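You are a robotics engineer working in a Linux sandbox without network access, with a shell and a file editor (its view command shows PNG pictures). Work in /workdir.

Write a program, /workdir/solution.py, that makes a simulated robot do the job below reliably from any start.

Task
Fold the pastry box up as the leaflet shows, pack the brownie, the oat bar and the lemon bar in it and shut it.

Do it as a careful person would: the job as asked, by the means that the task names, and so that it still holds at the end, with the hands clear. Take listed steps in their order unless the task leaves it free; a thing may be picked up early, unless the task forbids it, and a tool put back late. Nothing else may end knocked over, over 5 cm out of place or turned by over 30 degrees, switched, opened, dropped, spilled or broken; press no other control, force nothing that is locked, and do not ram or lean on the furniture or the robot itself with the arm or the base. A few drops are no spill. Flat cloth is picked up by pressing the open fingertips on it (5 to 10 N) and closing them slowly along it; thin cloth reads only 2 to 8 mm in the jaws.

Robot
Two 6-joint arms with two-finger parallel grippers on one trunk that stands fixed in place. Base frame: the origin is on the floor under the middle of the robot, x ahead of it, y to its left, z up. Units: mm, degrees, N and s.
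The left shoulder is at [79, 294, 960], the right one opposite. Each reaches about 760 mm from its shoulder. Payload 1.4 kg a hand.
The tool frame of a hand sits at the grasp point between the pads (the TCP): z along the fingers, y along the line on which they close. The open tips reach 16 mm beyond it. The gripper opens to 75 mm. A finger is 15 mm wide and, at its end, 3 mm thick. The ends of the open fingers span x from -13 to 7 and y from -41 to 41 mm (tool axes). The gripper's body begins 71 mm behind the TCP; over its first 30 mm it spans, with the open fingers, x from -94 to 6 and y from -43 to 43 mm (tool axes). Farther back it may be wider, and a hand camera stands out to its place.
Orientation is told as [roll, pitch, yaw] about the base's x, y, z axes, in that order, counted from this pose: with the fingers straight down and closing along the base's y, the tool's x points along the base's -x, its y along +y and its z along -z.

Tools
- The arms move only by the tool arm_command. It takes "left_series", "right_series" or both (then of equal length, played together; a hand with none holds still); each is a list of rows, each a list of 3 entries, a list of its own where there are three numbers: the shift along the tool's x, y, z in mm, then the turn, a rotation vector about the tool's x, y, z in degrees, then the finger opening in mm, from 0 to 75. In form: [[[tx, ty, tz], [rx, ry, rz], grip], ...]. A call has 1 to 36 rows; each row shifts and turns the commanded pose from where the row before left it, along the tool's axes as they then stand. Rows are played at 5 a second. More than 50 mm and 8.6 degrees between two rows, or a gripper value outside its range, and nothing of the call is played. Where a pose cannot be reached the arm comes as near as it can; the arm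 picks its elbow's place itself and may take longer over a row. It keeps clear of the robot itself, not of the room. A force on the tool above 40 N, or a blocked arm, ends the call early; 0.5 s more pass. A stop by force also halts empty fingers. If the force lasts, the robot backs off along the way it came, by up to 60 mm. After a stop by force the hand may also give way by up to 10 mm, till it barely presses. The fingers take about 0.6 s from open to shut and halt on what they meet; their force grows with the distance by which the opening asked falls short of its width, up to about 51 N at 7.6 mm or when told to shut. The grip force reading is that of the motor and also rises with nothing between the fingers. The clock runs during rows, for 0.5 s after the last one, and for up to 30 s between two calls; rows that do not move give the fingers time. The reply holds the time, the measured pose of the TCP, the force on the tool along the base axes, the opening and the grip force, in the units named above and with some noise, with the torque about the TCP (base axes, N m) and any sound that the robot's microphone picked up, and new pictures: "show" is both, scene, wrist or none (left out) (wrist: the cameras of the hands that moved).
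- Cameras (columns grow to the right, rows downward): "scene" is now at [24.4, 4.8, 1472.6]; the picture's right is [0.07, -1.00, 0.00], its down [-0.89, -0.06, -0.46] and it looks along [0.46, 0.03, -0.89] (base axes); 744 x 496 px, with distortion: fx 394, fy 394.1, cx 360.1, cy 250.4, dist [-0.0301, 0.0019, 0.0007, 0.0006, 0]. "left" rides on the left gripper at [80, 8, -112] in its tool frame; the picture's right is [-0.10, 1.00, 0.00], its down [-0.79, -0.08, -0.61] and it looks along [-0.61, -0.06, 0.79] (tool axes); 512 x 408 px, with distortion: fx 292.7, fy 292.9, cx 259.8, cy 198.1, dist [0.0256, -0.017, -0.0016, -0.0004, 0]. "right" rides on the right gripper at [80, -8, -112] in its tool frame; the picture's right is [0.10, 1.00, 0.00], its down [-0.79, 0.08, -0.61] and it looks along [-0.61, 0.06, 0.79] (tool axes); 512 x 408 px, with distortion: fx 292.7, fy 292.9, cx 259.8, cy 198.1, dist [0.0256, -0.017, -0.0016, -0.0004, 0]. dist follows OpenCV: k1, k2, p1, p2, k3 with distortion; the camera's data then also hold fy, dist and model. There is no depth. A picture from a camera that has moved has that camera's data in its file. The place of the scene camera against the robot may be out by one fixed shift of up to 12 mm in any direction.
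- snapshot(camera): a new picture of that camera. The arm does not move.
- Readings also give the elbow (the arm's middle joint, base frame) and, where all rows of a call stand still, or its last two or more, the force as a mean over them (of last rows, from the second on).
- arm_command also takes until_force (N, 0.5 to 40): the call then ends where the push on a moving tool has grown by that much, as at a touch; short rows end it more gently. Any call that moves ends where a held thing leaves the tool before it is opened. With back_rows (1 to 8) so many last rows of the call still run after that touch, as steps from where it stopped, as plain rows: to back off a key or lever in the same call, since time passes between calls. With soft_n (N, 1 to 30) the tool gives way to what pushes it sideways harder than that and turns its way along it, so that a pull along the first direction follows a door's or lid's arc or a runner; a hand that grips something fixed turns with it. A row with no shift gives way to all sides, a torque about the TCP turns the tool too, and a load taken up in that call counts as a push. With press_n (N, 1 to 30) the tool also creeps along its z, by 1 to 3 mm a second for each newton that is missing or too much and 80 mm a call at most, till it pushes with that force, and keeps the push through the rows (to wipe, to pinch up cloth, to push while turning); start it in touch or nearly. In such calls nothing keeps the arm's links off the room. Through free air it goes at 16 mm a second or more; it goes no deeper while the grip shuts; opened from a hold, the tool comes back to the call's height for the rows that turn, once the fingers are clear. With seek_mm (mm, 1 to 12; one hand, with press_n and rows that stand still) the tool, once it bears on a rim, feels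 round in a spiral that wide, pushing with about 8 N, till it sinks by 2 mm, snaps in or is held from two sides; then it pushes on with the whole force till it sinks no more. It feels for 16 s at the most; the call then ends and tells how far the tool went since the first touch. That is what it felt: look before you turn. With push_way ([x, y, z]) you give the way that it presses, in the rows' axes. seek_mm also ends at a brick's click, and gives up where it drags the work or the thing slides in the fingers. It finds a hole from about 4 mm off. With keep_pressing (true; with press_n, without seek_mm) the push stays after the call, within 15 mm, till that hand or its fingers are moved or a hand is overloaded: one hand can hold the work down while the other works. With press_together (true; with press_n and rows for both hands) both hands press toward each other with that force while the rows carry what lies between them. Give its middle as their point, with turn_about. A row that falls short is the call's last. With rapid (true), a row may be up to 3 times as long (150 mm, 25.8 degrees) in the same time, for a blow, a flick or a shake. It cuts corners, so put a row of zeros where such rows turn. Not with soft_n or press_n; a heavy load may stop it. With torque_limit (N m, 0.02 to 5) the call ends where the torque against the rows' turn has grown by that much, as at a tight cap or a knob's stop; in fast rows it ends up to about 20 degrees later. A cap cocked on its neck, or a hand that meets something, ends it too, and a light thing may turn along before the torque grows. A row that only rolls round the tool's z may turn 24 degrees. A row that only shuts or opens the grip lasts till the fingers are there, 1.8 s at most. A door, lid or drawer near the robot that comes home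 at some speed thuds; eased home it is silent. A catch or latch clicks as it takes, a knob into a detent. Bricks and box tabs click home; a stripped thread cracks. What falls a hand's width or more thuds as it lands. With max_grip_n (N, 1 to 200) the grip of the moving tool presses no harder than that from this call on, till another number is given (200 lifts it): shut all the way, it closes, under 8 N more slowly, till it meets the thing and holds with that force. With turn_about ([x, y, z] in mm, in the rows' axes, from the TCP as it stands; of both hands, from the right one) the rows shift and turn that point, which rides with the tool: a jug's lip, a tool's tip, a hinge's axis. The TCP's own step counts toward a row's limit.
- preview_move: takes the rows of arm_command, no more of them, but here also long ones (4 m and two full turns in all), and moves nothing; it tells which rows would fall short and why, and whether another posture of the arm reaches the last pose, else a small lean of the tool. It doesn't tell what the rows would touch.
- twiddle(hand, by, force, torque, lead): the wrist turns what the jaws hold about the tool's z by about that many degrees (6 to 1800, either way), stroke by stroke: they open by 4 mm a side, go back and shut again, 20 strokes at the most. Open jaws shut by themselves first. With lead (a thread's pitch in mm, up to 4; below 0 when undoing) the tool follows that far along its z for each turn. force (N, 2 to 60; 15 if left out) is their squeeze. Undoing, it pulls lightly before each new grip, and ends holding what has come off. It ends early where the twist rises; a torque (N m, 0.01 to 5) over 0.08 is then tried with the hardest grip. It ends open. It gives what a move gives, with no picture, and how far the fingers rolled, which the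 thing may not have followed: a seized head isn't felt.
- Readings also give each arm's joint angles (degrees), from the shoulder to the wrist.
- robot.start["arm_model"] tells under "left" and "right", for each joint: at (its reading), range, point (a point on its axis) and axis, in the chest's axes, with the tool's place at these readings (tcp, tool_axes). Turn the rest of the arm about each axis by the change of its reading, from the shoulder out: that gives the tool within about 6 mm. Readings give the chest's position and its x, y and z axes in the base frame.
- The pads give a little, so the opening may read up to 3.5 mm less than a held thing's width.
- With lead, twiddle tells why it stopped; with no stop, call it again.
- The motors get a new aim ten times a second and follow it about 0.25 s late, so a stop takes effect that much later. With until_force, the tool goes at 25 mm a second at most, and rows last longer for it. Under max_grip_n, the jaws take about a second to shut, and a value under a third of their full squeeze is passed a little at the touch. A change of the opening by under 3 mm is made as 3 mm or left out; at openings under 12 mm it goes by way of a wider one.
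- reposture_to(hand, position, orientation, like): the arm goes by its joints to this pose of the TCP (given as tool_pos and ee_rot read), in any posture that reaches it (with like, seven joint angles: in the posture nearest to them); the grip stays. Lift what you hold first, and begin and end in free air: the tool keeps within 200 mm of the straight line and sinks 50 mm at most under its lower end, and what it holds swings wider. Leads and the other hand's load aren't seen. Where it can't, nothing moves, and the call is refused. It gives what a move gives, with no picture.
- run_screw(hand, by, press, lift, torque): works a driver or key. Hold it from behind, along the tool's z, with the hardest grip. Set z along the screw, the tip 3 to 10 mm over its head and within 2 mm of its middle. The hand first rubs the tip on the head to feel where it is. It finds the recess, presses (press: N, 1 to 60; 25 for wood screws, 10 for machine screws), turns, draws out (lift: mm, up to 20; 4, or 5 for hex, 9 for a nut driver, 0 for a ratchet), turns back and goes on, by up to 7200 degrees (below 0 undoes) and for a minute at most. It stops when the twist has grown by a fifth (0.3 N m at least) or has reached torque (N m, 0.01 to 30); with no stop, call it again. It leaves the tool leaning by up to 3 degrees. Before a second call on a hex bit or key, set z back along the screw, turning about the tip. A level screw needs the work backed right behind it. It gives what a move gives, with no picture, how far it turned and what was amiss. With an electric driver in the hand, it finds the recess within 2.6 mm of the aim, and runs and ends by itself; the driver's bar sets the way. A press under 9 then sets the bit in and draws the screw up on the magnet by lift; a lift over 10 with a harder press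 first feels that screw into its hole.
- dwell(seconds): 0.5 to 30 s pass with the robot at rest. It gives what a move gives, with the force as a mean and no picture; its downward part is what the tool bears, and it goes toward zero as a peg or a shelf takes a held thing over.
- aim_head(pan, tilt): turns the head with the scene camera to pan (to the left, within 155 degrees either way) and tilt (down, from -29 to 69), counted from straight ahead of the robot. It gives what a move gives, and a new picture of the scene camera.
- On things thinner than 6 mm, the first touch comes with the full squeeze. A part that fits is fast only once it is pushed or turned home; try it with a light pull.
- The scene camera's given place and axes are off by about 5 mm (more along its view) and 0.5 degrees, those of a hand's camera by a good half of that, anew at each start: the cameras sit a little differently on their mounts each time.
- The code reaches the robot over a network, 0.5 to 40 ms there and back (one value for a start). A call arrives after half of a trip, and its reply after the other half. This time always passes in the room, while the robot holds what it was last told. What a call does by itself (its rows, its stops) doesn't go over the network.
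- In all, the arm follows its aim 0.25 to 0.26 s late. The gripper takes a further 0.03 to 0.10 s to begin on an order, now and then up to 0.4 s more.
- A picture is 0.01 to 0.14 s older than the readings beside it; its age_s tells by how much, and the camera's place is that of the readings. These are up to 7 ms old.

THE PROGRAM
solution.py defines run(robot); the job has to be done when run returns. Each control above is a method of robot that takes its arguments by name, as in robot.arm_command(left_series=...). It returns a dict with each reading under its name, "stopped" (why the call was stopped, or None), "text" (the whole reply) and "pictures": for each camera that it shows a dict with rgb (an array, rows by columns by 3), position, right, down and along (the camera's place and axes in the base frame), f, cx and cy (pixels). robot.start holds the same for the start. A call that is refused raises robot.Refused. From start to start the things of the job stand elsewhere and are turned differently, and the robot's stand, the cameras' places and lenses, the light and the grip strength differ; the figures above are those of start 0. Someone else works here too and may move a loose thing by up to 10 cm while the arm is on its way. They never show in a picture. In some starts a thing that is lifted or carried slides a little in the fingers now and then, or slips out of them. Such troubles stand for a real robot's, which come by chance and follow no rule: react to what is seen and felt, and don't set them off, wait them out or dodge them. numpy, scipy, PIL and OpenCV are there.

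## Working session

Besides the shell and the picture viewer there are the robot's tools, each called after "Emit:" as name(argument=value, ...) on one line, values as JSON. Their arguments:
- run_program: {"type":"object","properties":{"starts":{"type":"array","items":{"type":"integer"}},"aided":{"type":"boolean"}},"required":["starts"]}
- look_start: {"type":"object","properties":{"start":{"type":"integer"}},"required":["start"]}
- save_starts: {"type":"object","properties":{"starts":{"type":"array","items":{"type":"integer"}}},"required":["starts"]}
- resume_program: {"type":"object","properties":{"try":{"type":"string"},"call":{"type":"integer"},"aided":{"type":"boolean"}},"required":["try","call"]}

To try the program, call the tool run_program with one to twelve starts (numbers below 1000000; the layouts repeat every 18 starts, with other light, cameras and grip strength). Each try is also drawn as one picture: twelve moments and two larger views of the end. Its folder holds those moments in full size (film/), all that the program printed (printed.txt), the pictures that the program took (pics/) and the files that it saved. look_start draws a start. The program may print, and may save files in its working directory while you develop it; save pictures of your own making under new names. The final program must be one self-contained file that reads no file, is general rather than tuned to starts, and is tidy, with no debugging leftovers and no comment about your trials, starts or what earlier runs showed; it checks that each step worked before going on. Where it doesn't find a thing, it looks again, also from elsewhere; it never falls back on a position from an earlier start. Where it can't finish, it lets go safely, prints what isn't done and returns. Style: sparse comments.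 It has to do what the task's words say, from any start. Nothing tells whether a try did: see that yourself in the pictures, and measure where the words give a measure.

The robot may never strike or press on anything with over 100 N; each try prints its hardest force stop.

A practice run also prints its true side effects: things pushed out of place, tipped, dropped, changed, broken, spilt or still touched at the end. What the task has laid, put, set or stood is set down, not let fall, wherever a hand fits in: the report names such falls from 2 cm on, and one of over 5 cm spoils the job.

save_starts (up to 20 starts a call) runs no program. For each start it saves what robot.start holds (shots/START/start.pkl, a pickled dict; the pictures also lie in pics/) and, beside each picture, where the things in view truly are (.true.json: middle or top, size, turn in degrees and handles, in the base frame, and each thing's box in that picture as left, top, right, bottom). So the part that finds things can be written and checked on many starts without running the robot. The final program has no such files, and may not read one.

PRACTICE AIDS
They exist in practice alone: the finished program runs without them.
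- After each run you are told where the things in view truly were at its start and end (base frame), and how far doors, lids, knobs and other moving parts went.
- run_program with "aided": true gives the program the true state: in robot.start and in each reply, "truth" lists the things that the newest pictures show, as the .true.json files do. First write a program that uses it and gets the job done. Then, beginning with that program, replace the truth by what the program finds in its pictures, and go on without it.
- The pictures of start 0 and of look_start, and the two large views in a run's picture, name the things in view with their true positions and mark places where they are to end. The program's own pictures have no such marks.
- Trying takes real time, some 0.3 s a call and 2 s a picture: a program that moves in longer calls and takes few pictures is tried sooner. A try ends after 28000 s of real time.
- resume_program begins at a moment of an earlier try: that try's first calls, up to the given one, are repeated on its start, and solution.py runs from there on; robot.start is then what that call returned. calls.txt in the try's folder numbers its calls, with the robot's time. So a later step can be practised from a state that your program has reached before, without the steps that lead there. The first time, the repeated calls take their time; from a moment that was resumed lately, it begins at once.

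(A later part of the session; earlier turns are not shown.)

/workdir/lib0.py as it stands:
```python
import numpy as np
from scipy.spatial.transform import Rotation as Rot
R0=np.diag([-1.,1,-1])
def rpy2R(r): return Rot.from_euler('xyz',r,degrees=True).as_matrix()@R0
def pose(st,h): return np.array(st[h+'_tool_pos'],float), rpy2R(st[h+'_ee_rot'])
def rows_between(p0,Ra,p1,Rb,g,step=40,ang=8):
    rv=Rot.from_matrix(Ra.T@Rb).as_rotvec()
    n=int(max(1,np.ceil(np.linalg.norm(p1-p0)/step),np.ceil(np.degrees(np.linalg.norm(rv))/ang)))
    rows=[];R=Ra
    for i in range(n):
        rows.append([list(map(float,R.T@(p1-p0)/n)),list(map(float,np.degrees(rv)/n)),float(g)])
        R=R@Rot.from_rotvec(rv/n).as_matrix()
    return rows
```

```bash
cd /workdir; cat > kin2.py <<'EOF'
import numpy as np, math
from scipy.spatial.transform import Rotation as Rot
R0=np.diag([-1.,1,-1])
def rpy2R(r): return Rot.from_euler('xyz',r,degrees=True).as_matrix()@R0
def rot(axis,deg):
    a=np.asarray(axis,float); a=a/np.linalg.norm(a); t=np.radians(deg)
    K=np.array([[0,-a[2],a[1]],[a[2],0,-a[0]],[-a[1],a[0],0]])
    return np.eye(3)+np.sin(t)*K+(1-np.cos(t))*K@K
LO=np.array([-148,-88,2,-88,2,-118.]); HI=np.array([173,118,175,88,178,118.])
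SIDE={'left':1,'right':-1}
def ik(h,p,R,pts=False):
    """joint angles in the readings' convention; None if out of reach"""
    s=SIDE[h]
    w=np.asarray(p,float)-44*R[:,0]-166.3*R[:,2]-[60,300*s,960]
    az=math.atan2(w[1],w[0]); e=np.array([math.cos(az),math.sin(az),0]); l=np.array([-e[1],e[0],0])
    z=R[:,2]; zr,zl,zz=z@e,z@l,z[2]
    pitch=math.atan2(-zz,zr)
    if pitch<-math.pi/2: pitch+=2*math.pi
    yaw=math.asin(max(-1,min(1,zl)))
    r=math.hypot(w[0],w[1])-20-74*math.cos(pitch); hz=w[2]+74*math.sin(pitch)
    a,b=264.,math.hypot(245,60); d=math.hypot(r,hz)
    c=(d*d-a*a-b*b)/(2*a*b)
    if abs(c)>1: return None
    bend=math.acos(c)
    q2=math.atan2(r,hz)-math.atan2(b*math.sin(bend),a+b*math.cos(bend))
    q3=bend+math.atan2(60,245)
    q4=pitch-(q2+q3-math.pi/2)
    dd=e*math.cos(pitch)-np.array([0,0,1])*math.sin(pitch)
    x0=np.cross(l,dd)
    y0=np.cross(z,x0)
    roll=math.atan2(R[:,0]@y0,R[:,0]@x0)
    q=np.degrees([-s*az,q2,q3,q4,math.pi/2+s*yaw,-s*roll])
    if pts:
        o=np.array([60,300*s,960.]); up=np.array([0,0,1.])
        sh=o+20*e; el=sh+264*(e*math.sin(q2)+up*math.cos(q2)); w4=sh+r*e+hz*up
        return q,np.array([sh,el,w4,o+w,o+w+122*z-0*R[:,0]])
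    return q
def margin(h,p,R):
    q=ik(h,p,R)
    if q is None: return -99
    lo=LO.copy(); lo[2]=22
    return float(min((q-lo).min(),(HI-q).min()))
if __name__=='__main__':
    from kin import Arm
    import pickle
    st=pickle.load(open('shots/0/start.pkl','rb'))
    for h in SIDE:
        a=Arm(st,h)
        for q in [[20,30,80,40,70,30],[-40,50,60,70,120,-100]]:
            p,R=a.fk(q); print(q,ik(h,p,R).round(1))
EOF
python3 kin2.py
cat > cam.py <<'EOF'
import numpy as np, cv2, json
def load(path):
    d=json.load(open(path+'.json')); d['rgb']=cv2.imread(path+'.png')[:,:,::-1].copy(); return d
class Cam:
    def __init__(s,d):
        s.p=np.array(d['position'],float); s.R=np.array([d['right'],d['down'],d['along']],float).T
        s.K=np.array([[d['f'],0,d['cx']],[0,d.get('fy',d['f']),d['cy']],[0,0,1]]); s.D=np.array(d.get('dist',[0]*5),float)
        s.rgb=d.get('rgb')
    def proj(s,P):
        P=np.asarray(P,float); Q=(P.reshape(-1,3)-s.p)@s.R
        x=Q[:,0]/Q[:,2];y=Q[:,1]/Q[:,2];r=x*x+y*y;k1,k2,p1,p2,k3=s.D
        f=1+k1*r+k2*r*r+k3*r**3
        u=x*f+2*p1*x*y+p2*(r+2*x*x); v=y*f+p1*(r+2*y*y)+2*p2*x*y
        return np.stack([s.K[0,0]*u+s.K[0,2],s.K[1,1]*v+s.K[1,2]],1).reshape(P.shape[:-1]+(2,))
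    def ray(s,uv):
        n=cv2.undistortPoints(np.asarray(uv,float).reshape(-1,1,2),s.K,s.D).reshape(-1,2)
        return np.c_[n,np.ones(len(n))]@s.R.T
    def onz(s,uv,z):
        r=s.ray(uv); return s.p+r*((z-s.p[2])/r[:,2])[:,None]
def ortho(c,origin,yaw,xr,yr,z,res=1):
    a=np.radians(yaw);X,Y=np.meshgrid(np.arange(xr[0],xr[1],res),np.arange(yr[1],yr[0],-res))
    P=np.stack([origin[0]+X*np.cos(a)-Y*np.sin(a),origin[1]+X*np.sin(a)+Y*np.cos(a),np.full(X.shape,float(z))],-1)
    uv=c.proj(P).astype(np.float32)
    bad=((P-c.p)@c.R[:,2])<0.45*np.linalg.norm(P-c.p,axis=-1); uv[bad]=-9
    return cv2.remap(c.rgb,uv[...,0],uv[...,1],cv2.INTER_CUBIC)
EOF
python3 -c "
from cam import *
c=Cam(load('runs/002_start7/pics/008_scene'))
print(c.onz([[192,240],[330,190]],740))
im=ortho(c,[448,-140],-19,(-400,600),(-600,900),741,1.25)
cv2.imwrite('v/a.png',np.rot90(im)[:,:,::-1])
"
```

```text
[20, 30, 80, 40, 70, 30] [20.  30.  80.1 40.  70.  30. ]
[-40, 50, 60, 70, 120, -100] [ -40.   50.   60.   70.  120. -100.]
[20, 30, 80, 40, 70, 30] [20. 30. 80. 40. 70. 30.]
[-40, 50, 60, 70, 120, -100] [ -40.    50.    60.1   70.   120.  -100. ]
[[ 699.02370503  101.59182182  740.        ]
 [ 674.82225919 -308.40994179  740.        ]]
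```

View /workdir/v/a.png

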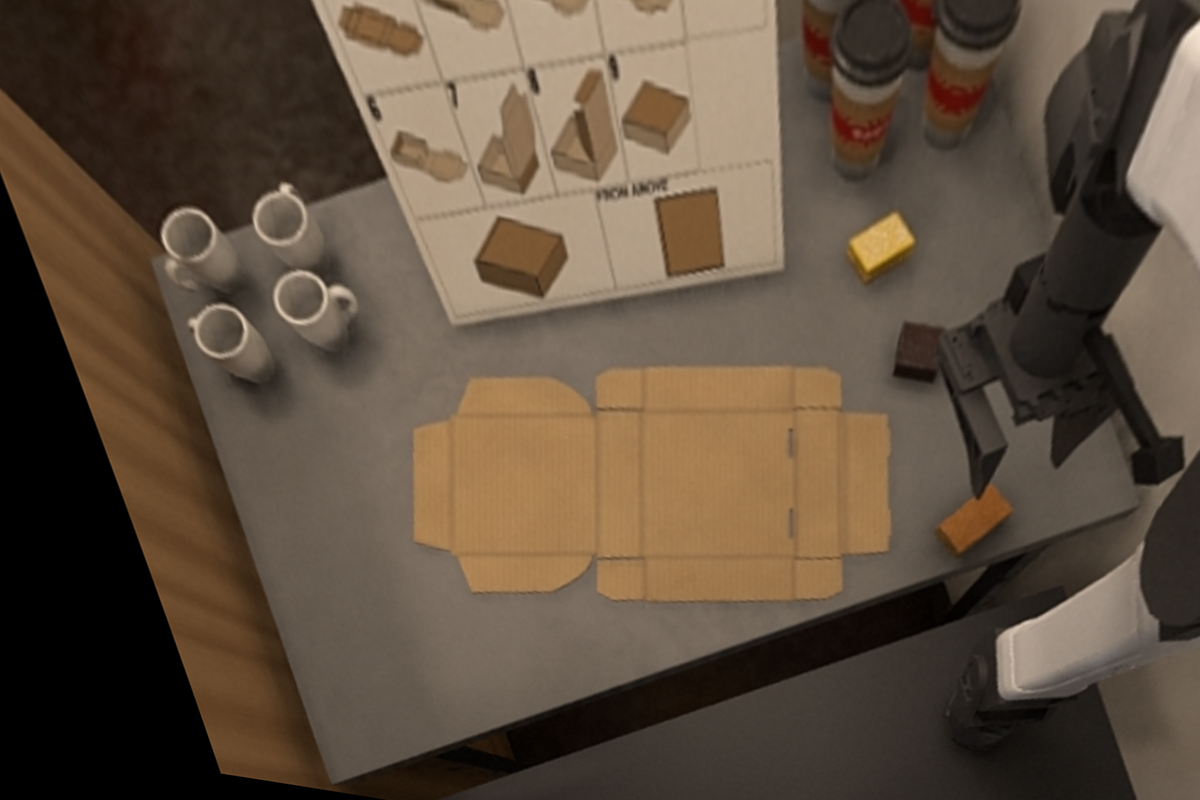

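```bash
cd /workdir; cat > solution.py <<'EOF'
import sys; sys.path.insert(0,'/workdir')
from lib0 import *
from kin2 import margin
def run(robot):
    st=robot.start
    P={h:pose(st,h) for h in ['left','right']}
    def go(h,p1,R1,g=75,show='none'):
        p,R=P[h]
        print('margin',margin(h,np.array(p1,float),R1))
        r=robot.arm_command(**{h+'_series':rows_between(p,R,np.array(p1,float),R1,g)},show=show)
        P[h]=np.array(p1,float),R1
        print('cmd',p1,'got',r[h+'_tool_pos'],r[h+'_ee_rot'],r[h+'_ft_force'],r['time'],r['stopped'])
        return r
    go('left',[350,250,1000],rpy2R([0,0,0]))
    go('left',[660,20,1080],rpy2R([0,-50,-5]),show='wrist')
    go('left',[690,20,1020],rpy2R([0,-50,-5]),show='wrist')
    go('left',[650,20,930],rpy2R([0,-50,-5]),show='wrist')
    go('left',[350,250,1000],rpy2R([0,0,0]))
    go('right',[660,-170,1080],rpy2R([0,-50,0]),show='wrist')
    go('right',[690,-170,1020],rpy2R([0,-50,0]),show='wrist')
    go('right',[680,-100,1020],rpy2R([0,-50,0]),show='wrist')
    go('right',[670,-100,940],rpy2R([0,-50,0]),show='wrist')
    go('right',[670,-170,940],rpy2R([0,-50,0]),show='wrist')
    go('right',[460,-240,900],rpy2R([0,10,0]),show='wrist')
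    go('right',[460,-260,800],rpy2R([0,10,0]),show='wrist')
    go('right',[460,-260,800],rpy2R([0,10,0]),0,show='wrist')
EOF
```

```text
(no output)
```

Emit:
run_program(starts=[7])

```text
start 7: the program ran to its end; ended at 19 s after 13 calls; force stops 0; side effects: none; picture: runs/003_start7/film.png
truly, at the start (base frame, mm): pastry box middle [448.0, -140.0, 741.0], turned -19.0 degrees; brownie middle [516.0, -426.0, 752.0], turned 151.0 degrees; pastry box inside top [448.0, -138.0, 743.0], turned -19.0 degrees; oat bar middle [296.0, -421.0, 751.0], turned 109.0 degrees; lemon bar middle [653.0, -423.0, 750.0], turned 103.0 degrees; pastry box left side middle [335.0, -101.0, 741.0], turned to 0.0 degrees (shut 90.0, open 0.0); pastry box left back ear middle [374.0, 15.0, 741.0], turned to 0.0 degrees (shut 90.0, open 0.0); pastry box inner wall middle [388.0, -315.0, 741.0], turned to -0.0 degrees (shut 90.0, open 0.0); pastry box left front ear middle [296.0, -218.0, 741.0], turned to -0.0 degrees (shut 90.0, open 0.0); pastry box wall top middle [398.0, -287.0, 741.0], turned to -0.0 degrees (shut 90.0, open 0.0); pastry box front wall middle [408.0, -257.0, 741.0], turned to -0.0 degrees (shut 90.0, open 0.0); pastry box back wall middle [487.0, -22.0, 741.0], turned to -0.0 degrees (shut 90.0, open 0.0); pastry box left lid wing middle [424.0, 129.0, 741.0], turned to 0.0 degrees (shut 90.0, open 0.0); pastry box right front ear middle [521.0, -294.0, 741.0], turned to -0.0 degrees (shut 90.0, open 0.0); pastry box lid middle [526.0, 91.0, 741.0], turned to 0.0 degrees (shut 90.0, open 0.0); pastry box right side middle [560.0, -178.0, 741.0], turned to 0.0 degrees (shut 90.0, open 0.0)
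truly, at the end (base frame, mm): pastry box middle [448.0, -140.0, 741.0], turned -19.0 degrees; brownie middle [516.0, -426.0, 752.0], turned 151.0 degrees; pastry box inside top [448.0, -138.0, 743.0], turned -19.0 degrees; oat bar middle [296.0, -421.0, 751.0], turned 109.0 degrees; lemon bar middle [653.0, -423.0, 750.0], turned 103.0 degrees; pastry box wall top middle [398.0, -287.0, 741.0], turned to -0.0 degrees (shut 90.0, open 0.0); pastry box front wall middle [408.0, -257.0, 741.0], turned to -0.0 degrees (shut 90.0, open 0.0); pastry box inner wall middle [388.0, -315.0, 741.0], turned to -0.0 degrees (shut 90.0, open 0.0); pastry box left front ear middle [296.0, -218.0, 741.0], turned to -0.0 degrees (shut 90.0, open 0.0); pastry box right front ear middle [521.0, -294.0, 741.0], turned to -0.0 degrees (shut 90.0, open 0.0); pastry box left side middle [335.0, -101.0, 741.0], turned to 0.0 degrees (shut 90.0, open 0.0); pastry box right side middle [560.0, -178.0, 741.0], turned to 0.0 degrees (shut 90.0, open 0.0); pastry box back wall middle [487.0, -22.0, 741.0], turned to -0.0 degrees (shut 90.0, open 0.0); pastry box left back ear middle [374.0, 15.0, 741.0], turned to 0.0 degrees (shut 90.0, open 0.0); pastry box right back ear middle [600.0, -62.0, 741.0], turned to 0.0 degrees (shut 90.0, open 0.0); pastry box left lid wing middle [424.0, 129.0, 741.0], turned to 0.0 degrees (shut 90.0, open 0.0)
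truly, parts that move: pastry box left side turns from 90 (shut) to 0 (open) degrees: 0 at the start, 0 to 0 on the way, 0 at the end; pastry box left back ear turns from 90 (shut) to 0 (open) degrees: 0 at the start, 0 to 0 on the way, 0 at the end; pastry box inner wall turns from 90 (shut) to 0 (open) degrees: -0 at the start, -0 to -0 on the way, -0 at the end; pastry box left front ear turns from 90 (shut) to 0 (open) degrees: -0 at the start, -0 to -0 on the way, -0 at the end; pastry box wall top turns from 90 (shut) to 0 (open) degrees: -0 at the start, -0 to -0 on the way, -0 at the end; pastry box front wall turns from 90 (shut) to 0 (open) degrees: -0 at the start, -0 to -0 on the way, -0 at the end; pastry box back wall turns from 90 (shut) to 0 (open) degrees: -0 at the start, -0 to -0 on the way, -0 at the end; pastry box left lid wing turns from 90 (shut) to 0 (open) degrees: 0 at the start, 0 to 0 on the way, 0 at the end
margin 6.102963317482278
cmd [350, 250, 1000] got [350.7, 250.1, 999.7] [0.4, -0.1, 0.2] [-1.3, -0.5, -2.1] 2.1 None
margin -99
cmd [660, 20, 1080] got [527.5, 118.0, 1044.3] [-0.8, -29.0, -2.3] [-2.1, 1.1, -0.6] 3.9 None
margin -99
cmd [690, 20, 1020] got [535.1, 117.9, 978.2] [-0.8, -28.9, -2.9] [5.9, -2.4, 2.1] 4.9 None
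margin 5.491816859363929
cmd [650, 20, 930] got [466.5, 117.5, 908.1] [-0.6, -28.8, -2.9] [3.1, -1.1, -0.6] 6.0 None
margin 6.102963317482278
cmd [350, 250, 1000] got [298.1, 257.6, 1021.9] [0.4, 2.9, 0.4] [-1.6, -0.3, -1.1] 8.0 None
margin -99
cmd [660, -170, 1080] got [620.7, -189.0, 1066.9] [-0.1, -45.4, 0.0] [-1.3, -0.1, -0.8] 10.7 None
margin -99
cmd [690, -170, 1020] got [642.4, -188.6, 1003.6] [-0.2, -45.0, 0.1] [7.3, 1.6, 2.0] 11.6 None
margin -99
cmd [680, -100, 1020] got [634.3, -119.0, 1007.0] [0.1, -45.4, 0.2] [-6.9, -2.0, -1.2] 12.5 None
margin 17.480572720159493
cmd [670, -100, 940] got [617.2, -119.5, 927.1] [0.0, -45.1, 0.3] [6.3, 3.1, -0.5] 13.6 None
margin 33.8351066462073
cmd [670, -170, 940] got [617.7, -189.6, 924.4] [-0.2, -44.9, 0.1] [2.6, 0.9, 0.0] 14.5 None
margin -2.4827004176587195
cmd [460, -240, 900] got [405.7, -260.1, 903.6] [0.0, 14.5, -0.1] [-4.9, 1.0, -0.7] 16.6 None
margin 17.92323482226159
cmd [460, -260, 800] got [398.1, -278.8, 805.6] [0.3, 14.7, 0.0] [0.9, -0.2, 0.9] 17.8 None
margin 17.92323482226159
cmd [460, -260, 800] got [397.5, -279.5, 804.6] [0.1, 14.9, -0.1] [-1.8, 0.0, 0.3] 18.9 None
```

```bash
cd /workdir; cat > mont.py <<'EOF'
import sys,cv2,numpy as np
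# usage: mont.py out cols scale files...   (hand pictures are turned upright with prefix r:)
out,cols,sc=sys.argv[1],int(sys.argv[2]),float(sys.argv[3]); ims=[]
for f in sys.argv[4:]:
    r=f.startswith('r:'); f=f[2:] if r else f
    im=cv2.imread(f)
    if r: im=im[::-1,::-1].copy()
    im=cv2.resize(im,None,fx=sc,fy=sc,interpolation=cv2.INTER_CUBIC if sc>1 else cv2.INTER_AREA)
    cv2.putText(im,f.split('/')[-1][:-4],(4,14),0,0.45,(0,255,255),1); ims.append(im)
H=max(i.shape[0] for i in ims);W=max(i.shape[1] for i in ims);n=-(-len(ims)//cols)
M=np.zeros((H*n,W*cols,3),np.uint8)
for k,i in enumerate(ims): M[k//cols*H:k//cols*H+i.shape[0],k%cols*W:k%cols*W+i.shape[1]]=i
cv2.imwrite(out,M)
EOF
ls runs/003_start7/pics/*.png; d=runs/003_start7/pics; python3 mont.py v/a.png 3 1 $(for i in 002_left 003_left 004_left 006_right 007_right 008_right 009_right 010_right 011_right; do echo r:$d/$i.png; done)
```

```text
runs/003_start7/pics/000_left.png
runs/003_start7/pics/000_right.png
runs/003_start7/pics/000_scene.png
runs/003_start7/pics/002_left.png
runs/003_start7/pics/003_left.png
runs/003_start7/pics/004_left.png
runs/003_start7/pics/007_right.png
runs/003_start7/pics/008_right.png
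runs/003_start7/pics/010_right.png
runs/003_start7/pics/011_right.png
runs/003_start7/pics/012_right.png
runs/003_start7/pics/013_right.png
runs/003_start7/pics/015_right.png
runs/003_start7/pics/016_right.png[ WARN:0@0.028] global loadsave.cpp:275 findDecoder imread_('runs/003_start7/pics/006_right.png'): can't open/read file: check file path/integrity
Traceback (most recent call last):
  File "/workdir/mont.py", line 7, in <module>
    if r: im=im[::-1,::-1].copy()
             ~~^^^^^^^^^^^
TypeError: 'NoneType' object is not subscriptable
```

View /workdir/v/a.png

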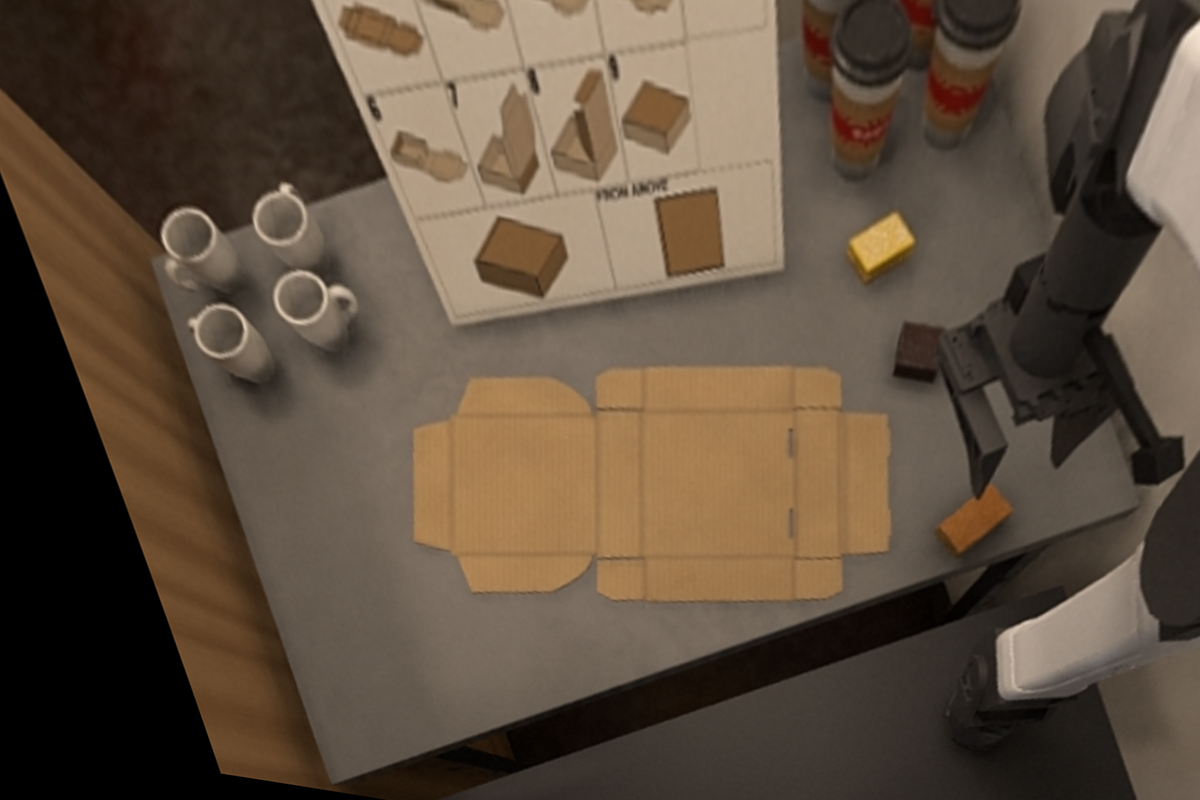

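```bash
cd /workdir; d=runs/003_start7/pics; python3 mont.py v/b.png 3 1 $(for i in 003_left 004_left 008_right 010_right 011_right 012_right 013_right 015_right 016_right; do echo r:$d/$i.png; done)
```

```text
(no output)
```

View /workdir/v/b.png

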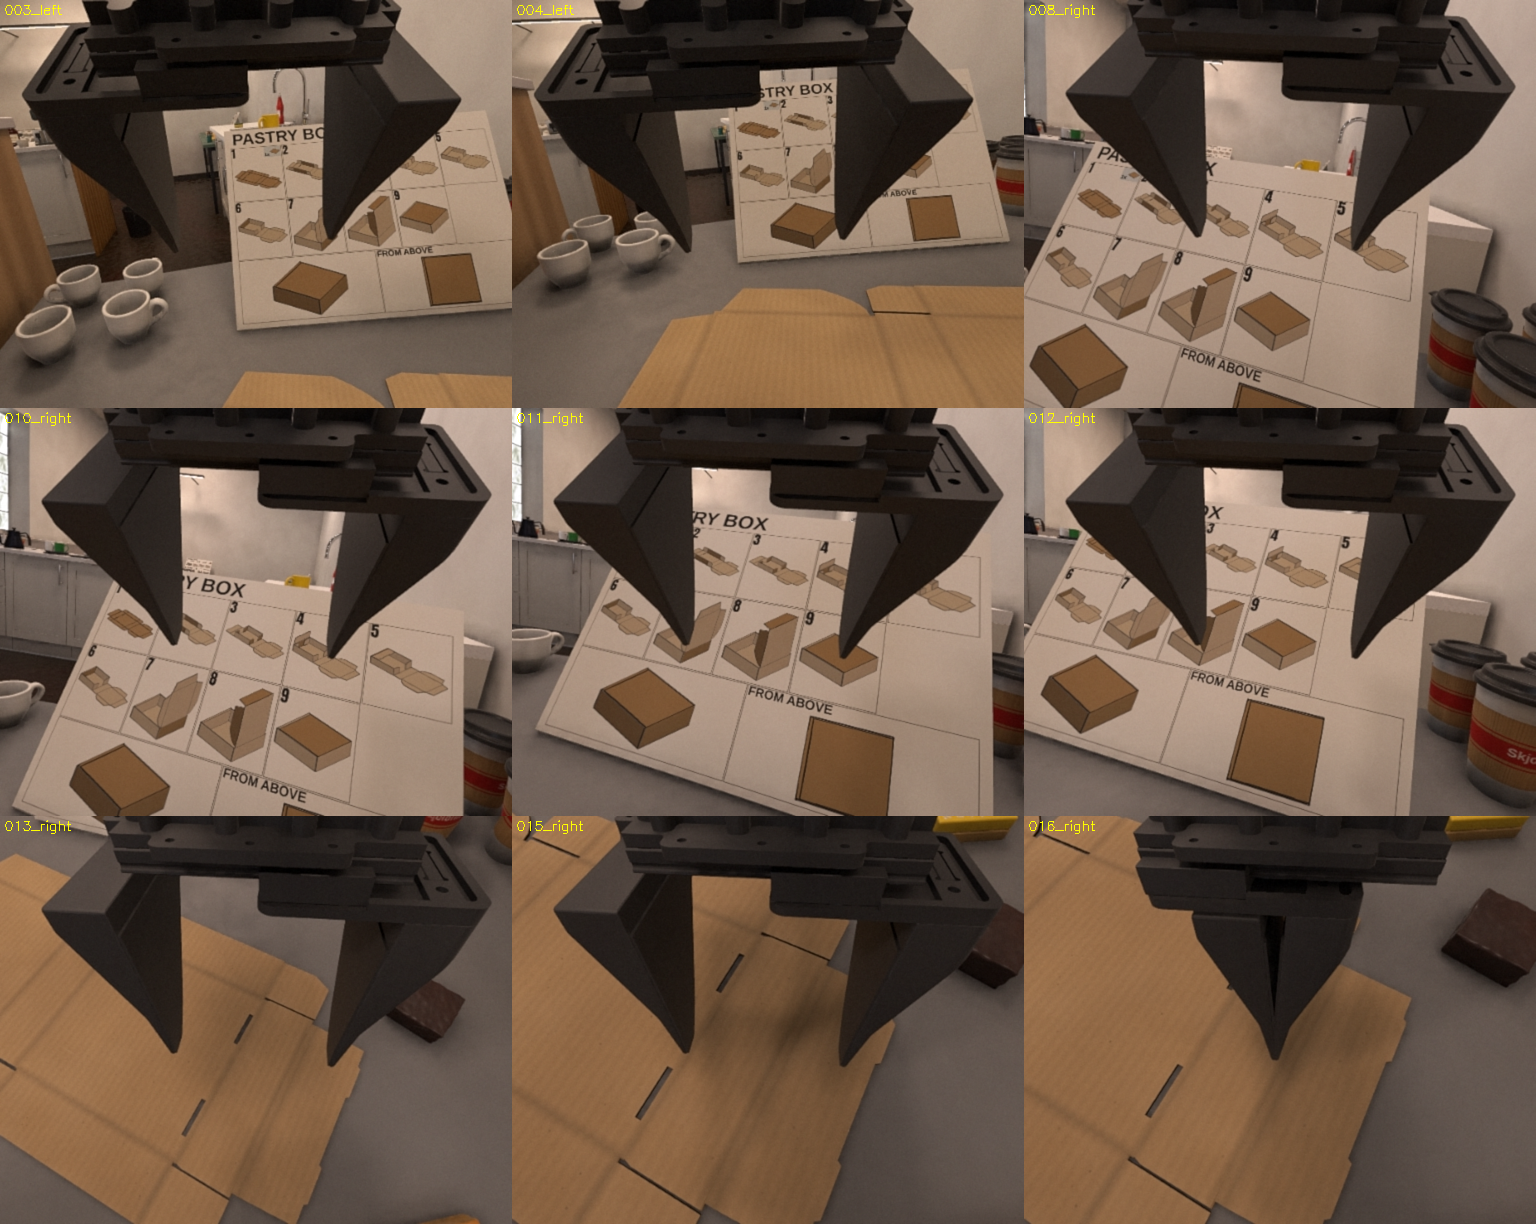

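```bash
cd /workdir; python3 -c "
from cam import *
c=Cam(load('shots/0/pics/000_scene'))
print(c.onz([[113,253],[297,160]],740))
c=Cam(load('runs/002_start7/pics/008_scene'))
a,b=c.onz([[192,240],[330,190]],740)
e=(b-a)/np.linalg.norm(b-a); n=np.array([-e[1],e[0],0])
r=c.ray([[133,118]])[0]; t=((a-c.p)@e)/(r@e); P=c.p+t*r; print(np.linalg.norm(b-a),(P-a)@n,P[2])
"
```

```text
[[359.30206528 550.66605166 740.        ]
 [631.77797234 196.68373093 740.        ]]
410.715419902035 206.22424072175232 992.1211098006601
```

```bash
cd /workdir; cat > solution.py <<'EOF'
import sys; sys.path.insert(0,'/workdir')
from lib0 import *
from kin2 import margin
def run(robot):
    st=robot.start
    P={h:pose(st,h) for h in ['left','right']}
    def go(h,p1,R1,g=0,show='none'):
        p,R=P[h]
        print('margin',margin(h,np.array(p1,float),R1))
        r=robot.arm_command(**{h+'_series':rows_between(p,R,np.array(p1,float),R1,g)},show=show)
        P[h]=np.array(p1,float),R1
        print(np.round(r[h+'_tool_pos']-P[h][0]),r['stopped'])
        return r
    a=np.array([359,551,740.]);e=np.array([.61,-.79,0]);n=np.array([.79,.61,0]);up=n*.633+np.array([0,0,.774]);nn=-n*.774+np.array([0,0,.633])
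    R=rpy2R([0,-51,25])
    go('left',[400,300,1050],rpy2R([0,-30,25]))
    for v,us in [(290,[80,200,320]),(200,[260,100])]:
        for u in us:
            go('left',a+e*u+up*v+nn*50,R,show='wrist')
EOF
```

```text
(no output)
```

Emit:
run_program(starts=[0])

```text
start 0: the program ran to its end; ended at 8 s after 6 calls; force stops 0; side effects: none; picture: runs/004_start0/film.png
truly, at the start (base frame, mm): pastry box middle [336.0, 138.0, 741.0], turned 28.0 degrees; brownie middle [632.0, -76.0, 752.0], turned -35.0 degrees; pastry box inside top [336.0, 139.0, 743.0], turned 28.0 degrees; oat bar middle [499.0, -116.0, 751.0], turned -102.0 degrees; lemon bar middle [603.0, 98.0, 750.0], turned 63.0 degrees; pastry box back wall middle [279.0, 248.0, 741.0], turned to -0.0 degrees (shut 90.0, open 0.0); pastry box right side middle [442.0, 193.0, 741.0], turned to 0.0 degrees (shut 90.0, open 0.0); pastry box right back ear middle [385.0, 301.0, 741.0], turned to 0.0 degrees (shut 90.0, open 0.0); pastry box left side middle [231.0, 82.0, 741.0], turned to 0.0 degrees (shut 90.0, open 0.0); pastry box left back ear middle [174.0, 191.0, 741.0], turned to 0.0 degrees (shut 90.0, open 0.0); pastry box front wall middle [394.0, 27.0, 741.0], turned to -0.0 degrees (shut 90.0, open 0.0); pastry box lid middle [224.0, 353.0, 741.0], turned to 0.0 degrees (shut 90.0, open 0.0); pastry box right front ear middle [499.0, 84.0, 741.0], turned to -0.0 degrees (shut 90.0, open 0.0); pastry box right lid wing middle [318.0, 407.0, 741.0], turned to 0.0 degrees (shut 90.0, open 0.0); pastry box wall top middle [408.0, 0.0, 741.0], turned to -0.0 degrees (shut 90.0, open 0.0); pastry box left front ear middle [288.0, -26.0, 741.0], turned to -0.0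 degrees (shut 90.0, open 0.0)
truly, at the end (base frame, mm): pastry box middle [336.0, 138.0, 741.0], turned 28.0 degrees; brownie middle [632.0, -76.0, 752.0], turned -35.0 degrees; pastry box inside top [336.0, 139.0, 743.0], turned 28.0 degrees; oat bar middle [499.0, -116.0, 751.0], turned -102.0 degrees; lemon bar middle [603.0, 98.0, 750.0], turned 63.0 degrees; box leaflet middle [573.0, 465.0, 873.0], turned -46.0 degrees; espresso cup middle [308.0, 654.0, 768.0], turned -45.0 degrees; espresso cup middle [382.0, 728.0, 768.0], turned 25.0 degrees; pastry box right lid wing middle [318.0, 407.0, 741.0], turned to 0.0 degrees (shut 90.0, open 0.0); pastry box right back ear middle [385.0, 301.0, 741.0], turned to 0.0 degrees (shut 90.0, open 0.0); pastry box lid middle [224.0, 353.0, 741.0], turned to 0.0 degrees (shut 90.0, open 0.0); pastry box lid flap middle [171.0, 455.0, 741.0], turned to 0.0 degrees (shut 90.0, open 0.0); pastry box right side middle [442.0, 193.0, 741.0], turned to 0.0 degrees (shut 90.0, open 0.0); pastry box back wall middle [279.0, 248.0, 741.0], turned to -0.0 degrees (shut 90.0, open 0.0)
truly, parts that move: pastry box back wall turns from 90 (shut) to 0 (open) degrees: -0 at the start, -0 to -0 on the way, -0 at the end; pastry box right side turns from 90 (shut) to 0 (open) degrees: 0 at the start, 0 to 0 on the way, 0 at the end; pastry box right back ear turns from 90 (shut) to 0 (open) degrees: 0 at the start, 0 to 0 on the way, 0 at the end; pastry box left side turns from 90 (shut) to 0 (open) degrees: 0 at the start, 0 to 0 on the way, 0 at the end; pastry box left back ear turns from 90 (shut) to 0 (open) degrees: 0 at the start, 0 to 0 on the way, 0 at the end; pastry box front wall turns from 90 (shut) to 0 (open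) degrees: -0 at the start, -0 to -0 on the way, -0 at the end; pastry box lid turns from 90 (shut) to 0 (open) degrees: 0 at the start, 0 to 0 on the way, 0 at the end; pastry box right front ear turns from 90 (shut) to 0 (open) degrees: -0 at the start, -0 to -0 on the way, -0 at the end
margin 25.331646997026837
[-4. -0. -3.] None
margin 61.726468722309775
[-1. -1.  2.] None
margin 52.1497094379295
[ 1.  0. -0.] None
margin 24.2981198073521
[-2. -0.  6.] None
margin 72.52602021793251
[-0.  0. -1.] None
margin 64.13770626906071
[1. 2. 1.] None
```

```bash
cd /workdir; d=$(ls -d runs/* | tail -1)/pics; python3 mont.py v/b.png 2 1.4 $(for i in $(ls $d/*left.png | tail -n +2); do echo r:$i; done)
```

```text
(no output)
```

View /workdir/v/b.png

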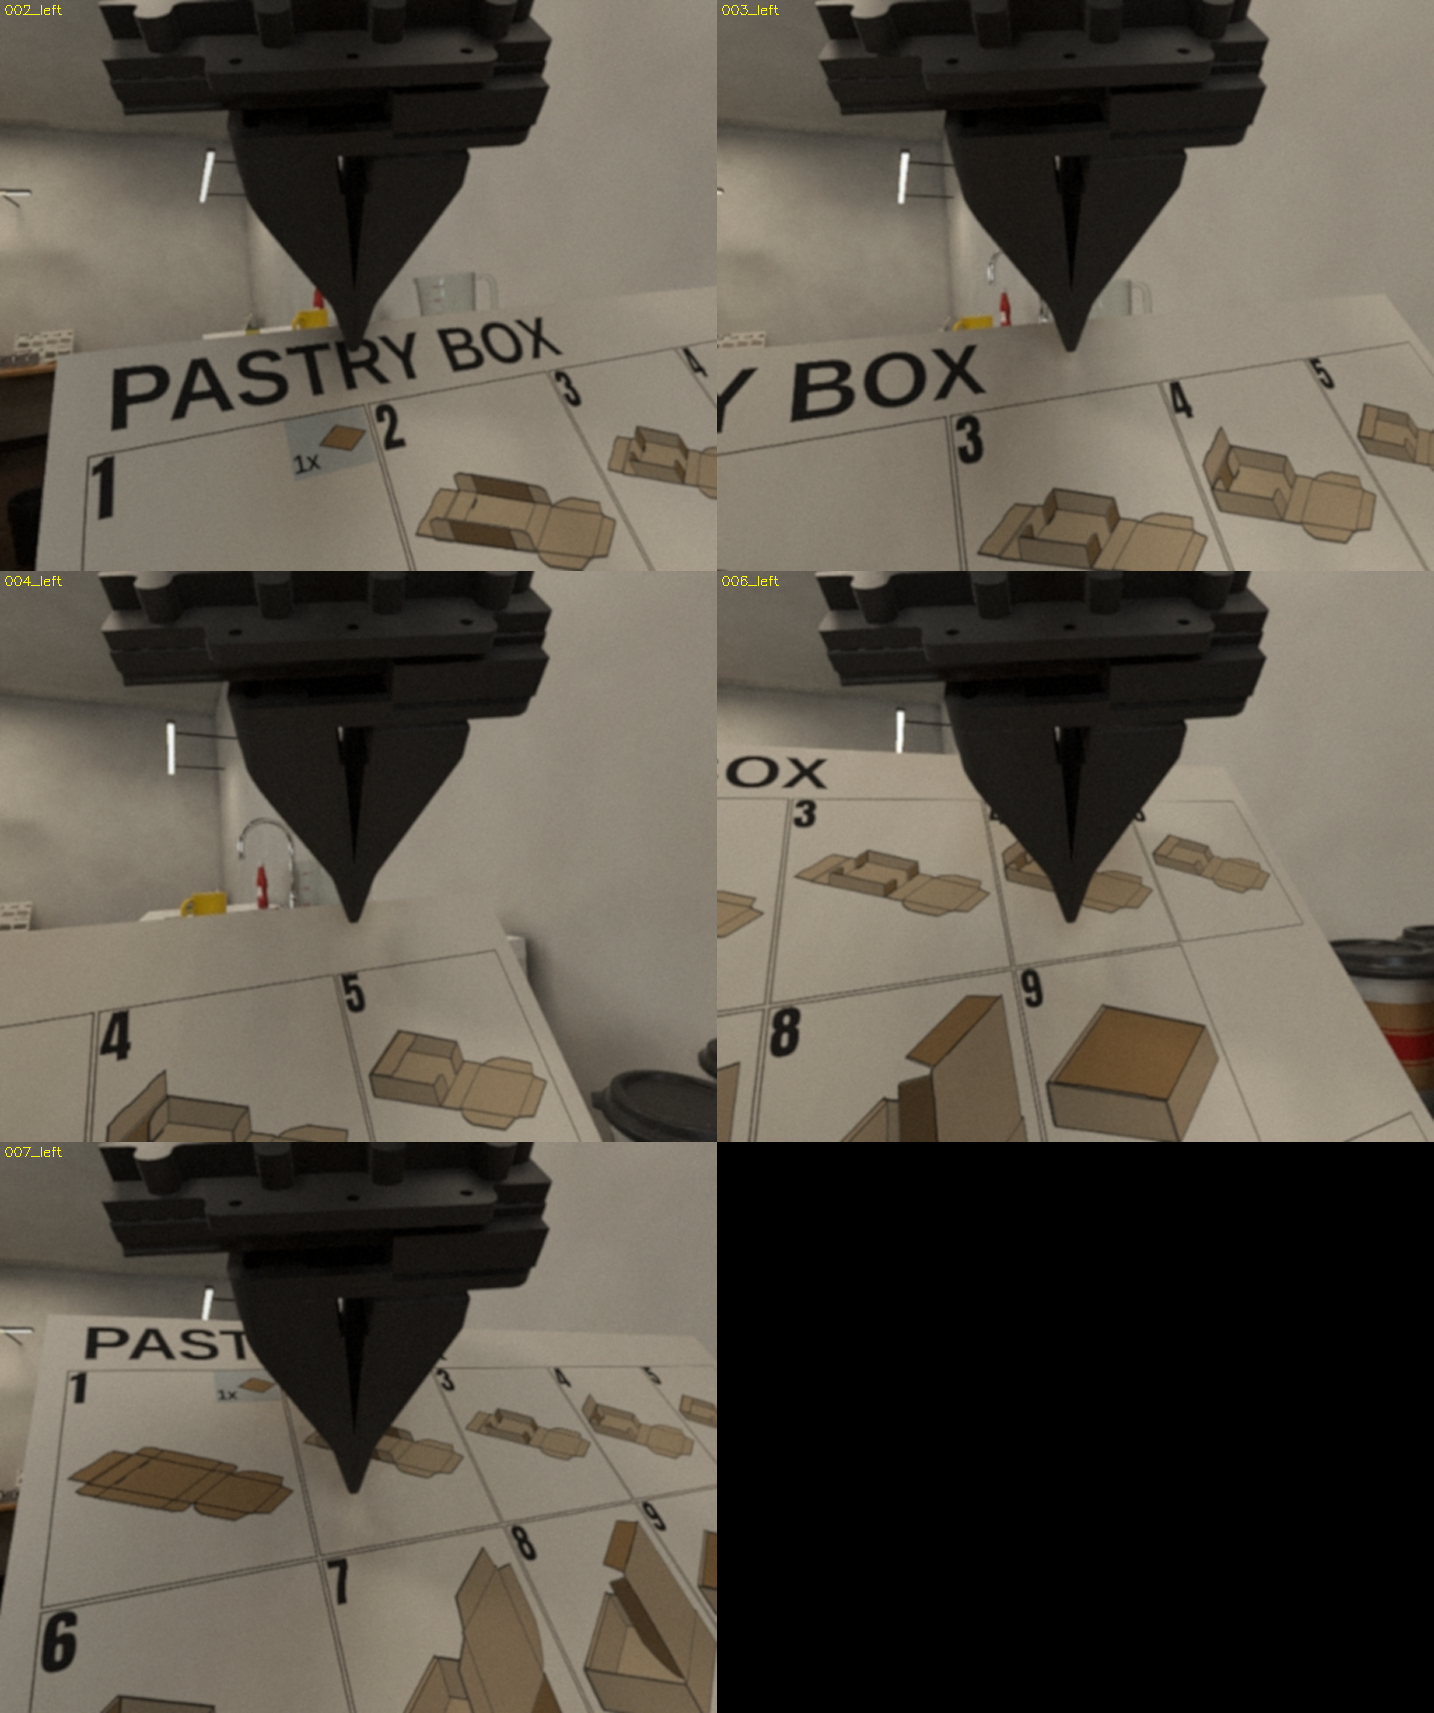

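```bash
cd /workdir
cat > solution.py <<'EOF'
import sys,pickle; sys.path.insert(0,'/workdir')
from lib0 import *
from kin2 import margin,rot
def run(robot):
    st=robot.start
    T={t['name']:t for t in st['truth']}
    b=T['pastry box']; B=rot([0,0,1],b['yaw']); o=np.array(b['centre'][:2]+[740.])
    P={h:pose(st,h) for h in ['left','right']}
    log=[]
    def go(h,p1,R1,g=0,show='none'):
        p,R=P[h]; m=margin(h,np.array(p1,float),R1)
        if m<2: print('skip',h,p1,m); return
        rows=rows_between(p,R,np.array(p1,float),R1,g)
        r=robot.arm_command(**{h+'_series':rows+[[[0,0,0],[0,0,0],g]]},show=show)
        P[h]=np.array(p1,float),R1
        print(h,np.round(r[h+'_tool_pos']-P[h][0]),r['stopped'])
        if show!='none': log.append((h,P[h],r))
        return r
    go('right',[250,-330,950],rpy2R([0,0,0]))
    go('left',[250,400,950],rpy2R([0,0,0]),show='scene')
    for h,pts in [('left',[((0,330,130),(0,0,0)),((80,330,100),(0,0,0)),((-40,250,100),(0,0,30)),((100,200,100),(0,0,-30)),((0,100,150),(0,-20,-60)),((0,0,120),(0,-20,-30)),((-60,100,60),(0,0,-60)),((-60,100,60),(30,0,-60)),((-60,100,60),(-30,0,-60)),((-60,180,100),(0,0,-100)),((-60,180,100),(0,20,60))]),
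                  ('right',[((0,-180,130),(0,0,0)),((80,-150,100),(0,0,0)),((-60,-150,80),(0,0,30)),((100,-100,100),(0,0,60)),((0,0,150),(0,-20,60)),((0,-100,120),(0,20,90)),((-60,-120,60),(0,0,-40)),((-60,-120,60),(30,0,40)),((-60,-120,60),(-30,0,40)),((0,50,100),(0,-30,40))])]:
        for p,r in pts: go(h,o+B@p,rpy2R(r),show='wrist')
        go(h,[250,400 if h=='left' else -330,950],rpy2R([0,0,0]))
    pickle.dump((st,log),open('cal.pkl','wb'))
EOF
```

```text
(no output)
```

Emit:
run_program(starts=[15], aided=true)

```text
start 15: the program ran to its end; ended at 53 s after 25 calls; force stops 0; side effects: none; picture: runs/005_start15/film.png
truly, at the start (base frame, mm): pastry box middle [379.0, -87.0, 741.0], turned 9.0 degrees; brownie middle [605.0, -350.0, 752.0], turned 143.0 degrees; pastry box inside top [378.0, -85.0, 743.0], turned 9.0 degrees; oat bar middle [507.0, -350.0, 751.0], turned 73.0 degrees; lemon bar middle [574.0, -503.0, 750.0], turned -17.0 degrees; pastry box left back ear middle [242.0, 17.0, 741.0], turned to 0.0 degrees (shut 90.0, open 0.0); pastry box back wall middle [360.0, 36.0, 741.0], turned to -0.0 degrees (shut 90.0, open 0.0); pastry box left side middle [261.0, -104.0, 741.0], turned to -0.0 degrees (shut 90.0, open 0.0); pastry box left lid wing middle [234.0, 141.0, 741.0], turned to 0.0 degrees (shut 90.0, open 0.0); pastry box lid middle [342.0, 154.0, 741.0], turned to 0.0 degrees (shut 90.0, open 0.0); pastry box right back ear middle [478.0, 53.0, 741.0], turned to 0.0 degrees (shut 90.0, open 0.0); pastry box inner wall middle [406.0, -270.0, 741.0], turned to -0.0 degrees (shut 90.0, open 0.0); pastry box left front ear middle [279.0, -226.0, 741.0], turned to -0.0 degrees (shut 90.0, open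 0.0); pastry box right side middle [496.0, -69.0, 741.0], turned to 0.0 degrees (shut 90.0, open 0.0); pastry box wall top middle [402.0, -240.0, 741.0], turned to -0.0 degrees (shut 90.0, open 0.0); pastry box front wall middle [397.0, -209.0, 741.0], turned to -0.0 degrees (shut 90.0, open 0.0)
truly, at the end (base frame, mm): pastry box middle [379.0, -87.0, 741.0], turned 9.0 degrees; brownie middle [605.0, -350.0, 752.0], turned 143.0 degrees; pastry box inside top [378.0, -85.0, 743.0], turned 9.0 degrees; oat bar middle [507.0, -350.0, 751.0], turned 73.0 degrees; lemon bar middle [574.0, -503.0, 750.0], turned -17.0 degrees; pastry box left front ear middle [279.0, -226.0, 741.0], turned to -0.0 degrees (shut 90.0, open 0.0); pastry box lid flap middle [325.0, 267.0, 741.0], turned to 0.0 degrees (shut 90.0, open 0.0); pastry box inner wall middle [406.0, -270.0, 741.0], turned to -0.0 degrees (shut 90.0, open 0.0); pastry box wall top middle [402.0, -240.0, 741.0], turned to -0.0 degrees (shut 90.0, open 0.0); pastry box front wall middle [397.0, -209.0, 741.0], turned to -0.0 degrees (shut 90.0, open 0.0); pastry box left side middle [261.0, -104.0, 741.0], turned to -0.0 degrees (shut 90.0, open 0.0); pastry box left lid wing middle [234.0, 141.0, 741.0], turned to 0.0 degrees (shut 90.0, open 0.0); pastry box lid middle [342.0, 154.0, 741.0], turned to 0.0 degrees (shut 90.0, open 0.0); pastry box right lid wing middle [449.0, 174.0, 741.0], turned to 0.0 degrees (shut 90.0, open 0.0); pastry box right front ear middle [515.0, -190.0, 741.0], turned to -0.0 degrees (shut 90.0, open 0.0); pastry box left back ear middle [242.0, 17.0, 741.0], turned to 0.0 degrees (shut 90.0, open 0.0)
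truly, parts that move: pastry box left back ear turns from 90 (shut) to 0 (open) degrees: 0 at the start, 0 to 0 on the way, 0 at the end; pastry box back wall turns from 90 (shut) to 0 (open) degrees: -0 at the start, -0 to -0 on the way, -0 at the end; pastry box left side turns from 90 (shut) to 0 (open) degrees: -0 at the start, -0 to -0 on the way, -0 at the end; pastry box left lid wing turns from 90 (shut) to 0 (open) degrees: 0 at the start, 0 to 0 on the way, 0 at the end; pastry box lid turns from 90 (shut) to 0 (open) degrees: 0 at the start, 0 to 0 on the way, 0 at the end; pastry box right back ear turns from 90 (shut) to 0 (open) degrees: 0 at the start, 0 to 0 on the way, 0 at the end; pastry box inner wall turns from 90 (shut) to 0 (open) degrees: -0 at the start, -0 to -0 on the way, -0 at the end; pastry box left front ear turns from 90 (shut) to 0 (open) degrees: -0 at the start, -0 to -0 on the way, -0 at the end
right [-2.  0. -2.] None
left [1. 2. 2.] None
left [ 0. -1.  2.] None
left [ 0. -0.  1.] None
left [ 0. -0.  3.] None
left [0. 1. 0.] None
left [ 0. -1. -1.] None
left [-2. -2. -1.] None
left [ 1.  1. -1.] None
left [ 1. -0.  1.] None
left [ 1. -1.  0.] None
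left [ 0. -0.  1.] None
left [ 0.  1. -1.] None
left [ 2.  0. -0.] None
right [ 0.  0. -2.] None
right [ 0. -1. -0.] None
right [ 0.  3. -0.] None
right [ 0.  1. -0.] None
right [ 3. -2. -1.] None
right [ 1.  0. -1.] None
right [-0. -2. -1.] None
right [-0. -1.  1.] None
right [-1.  0.  1.] None
right [-1. -2. -0.] None
right [-0.  1. -0.] None
```

```bash
cd /workdir; d=$(ls -d runs/* | tail -1); ls $d; python3 -c "
import pickle
from cam import *
st,log=pickle.load(open('$d/cal.pkl','rb'))
ims=[]
for h,P,r in log[:16]:
    p=list(r['pictures'].values())[0]
    ims.append(np.rot90(ortho(Cam(p),[379,-87],9,(-180,180),(-260,420),743,1.8)))
while len(ims)%4: ims.append(ims[0]*0)
cv2.imwrite('v/a.png',np.vstack([np.hstack(ims[i:i+4]) for i in range(0,len(ims),4)])[:,:,::-1])
"
```

```text
cal.pkl
calls.txt
film
film.png
pics
printed.txt
solution.py
```

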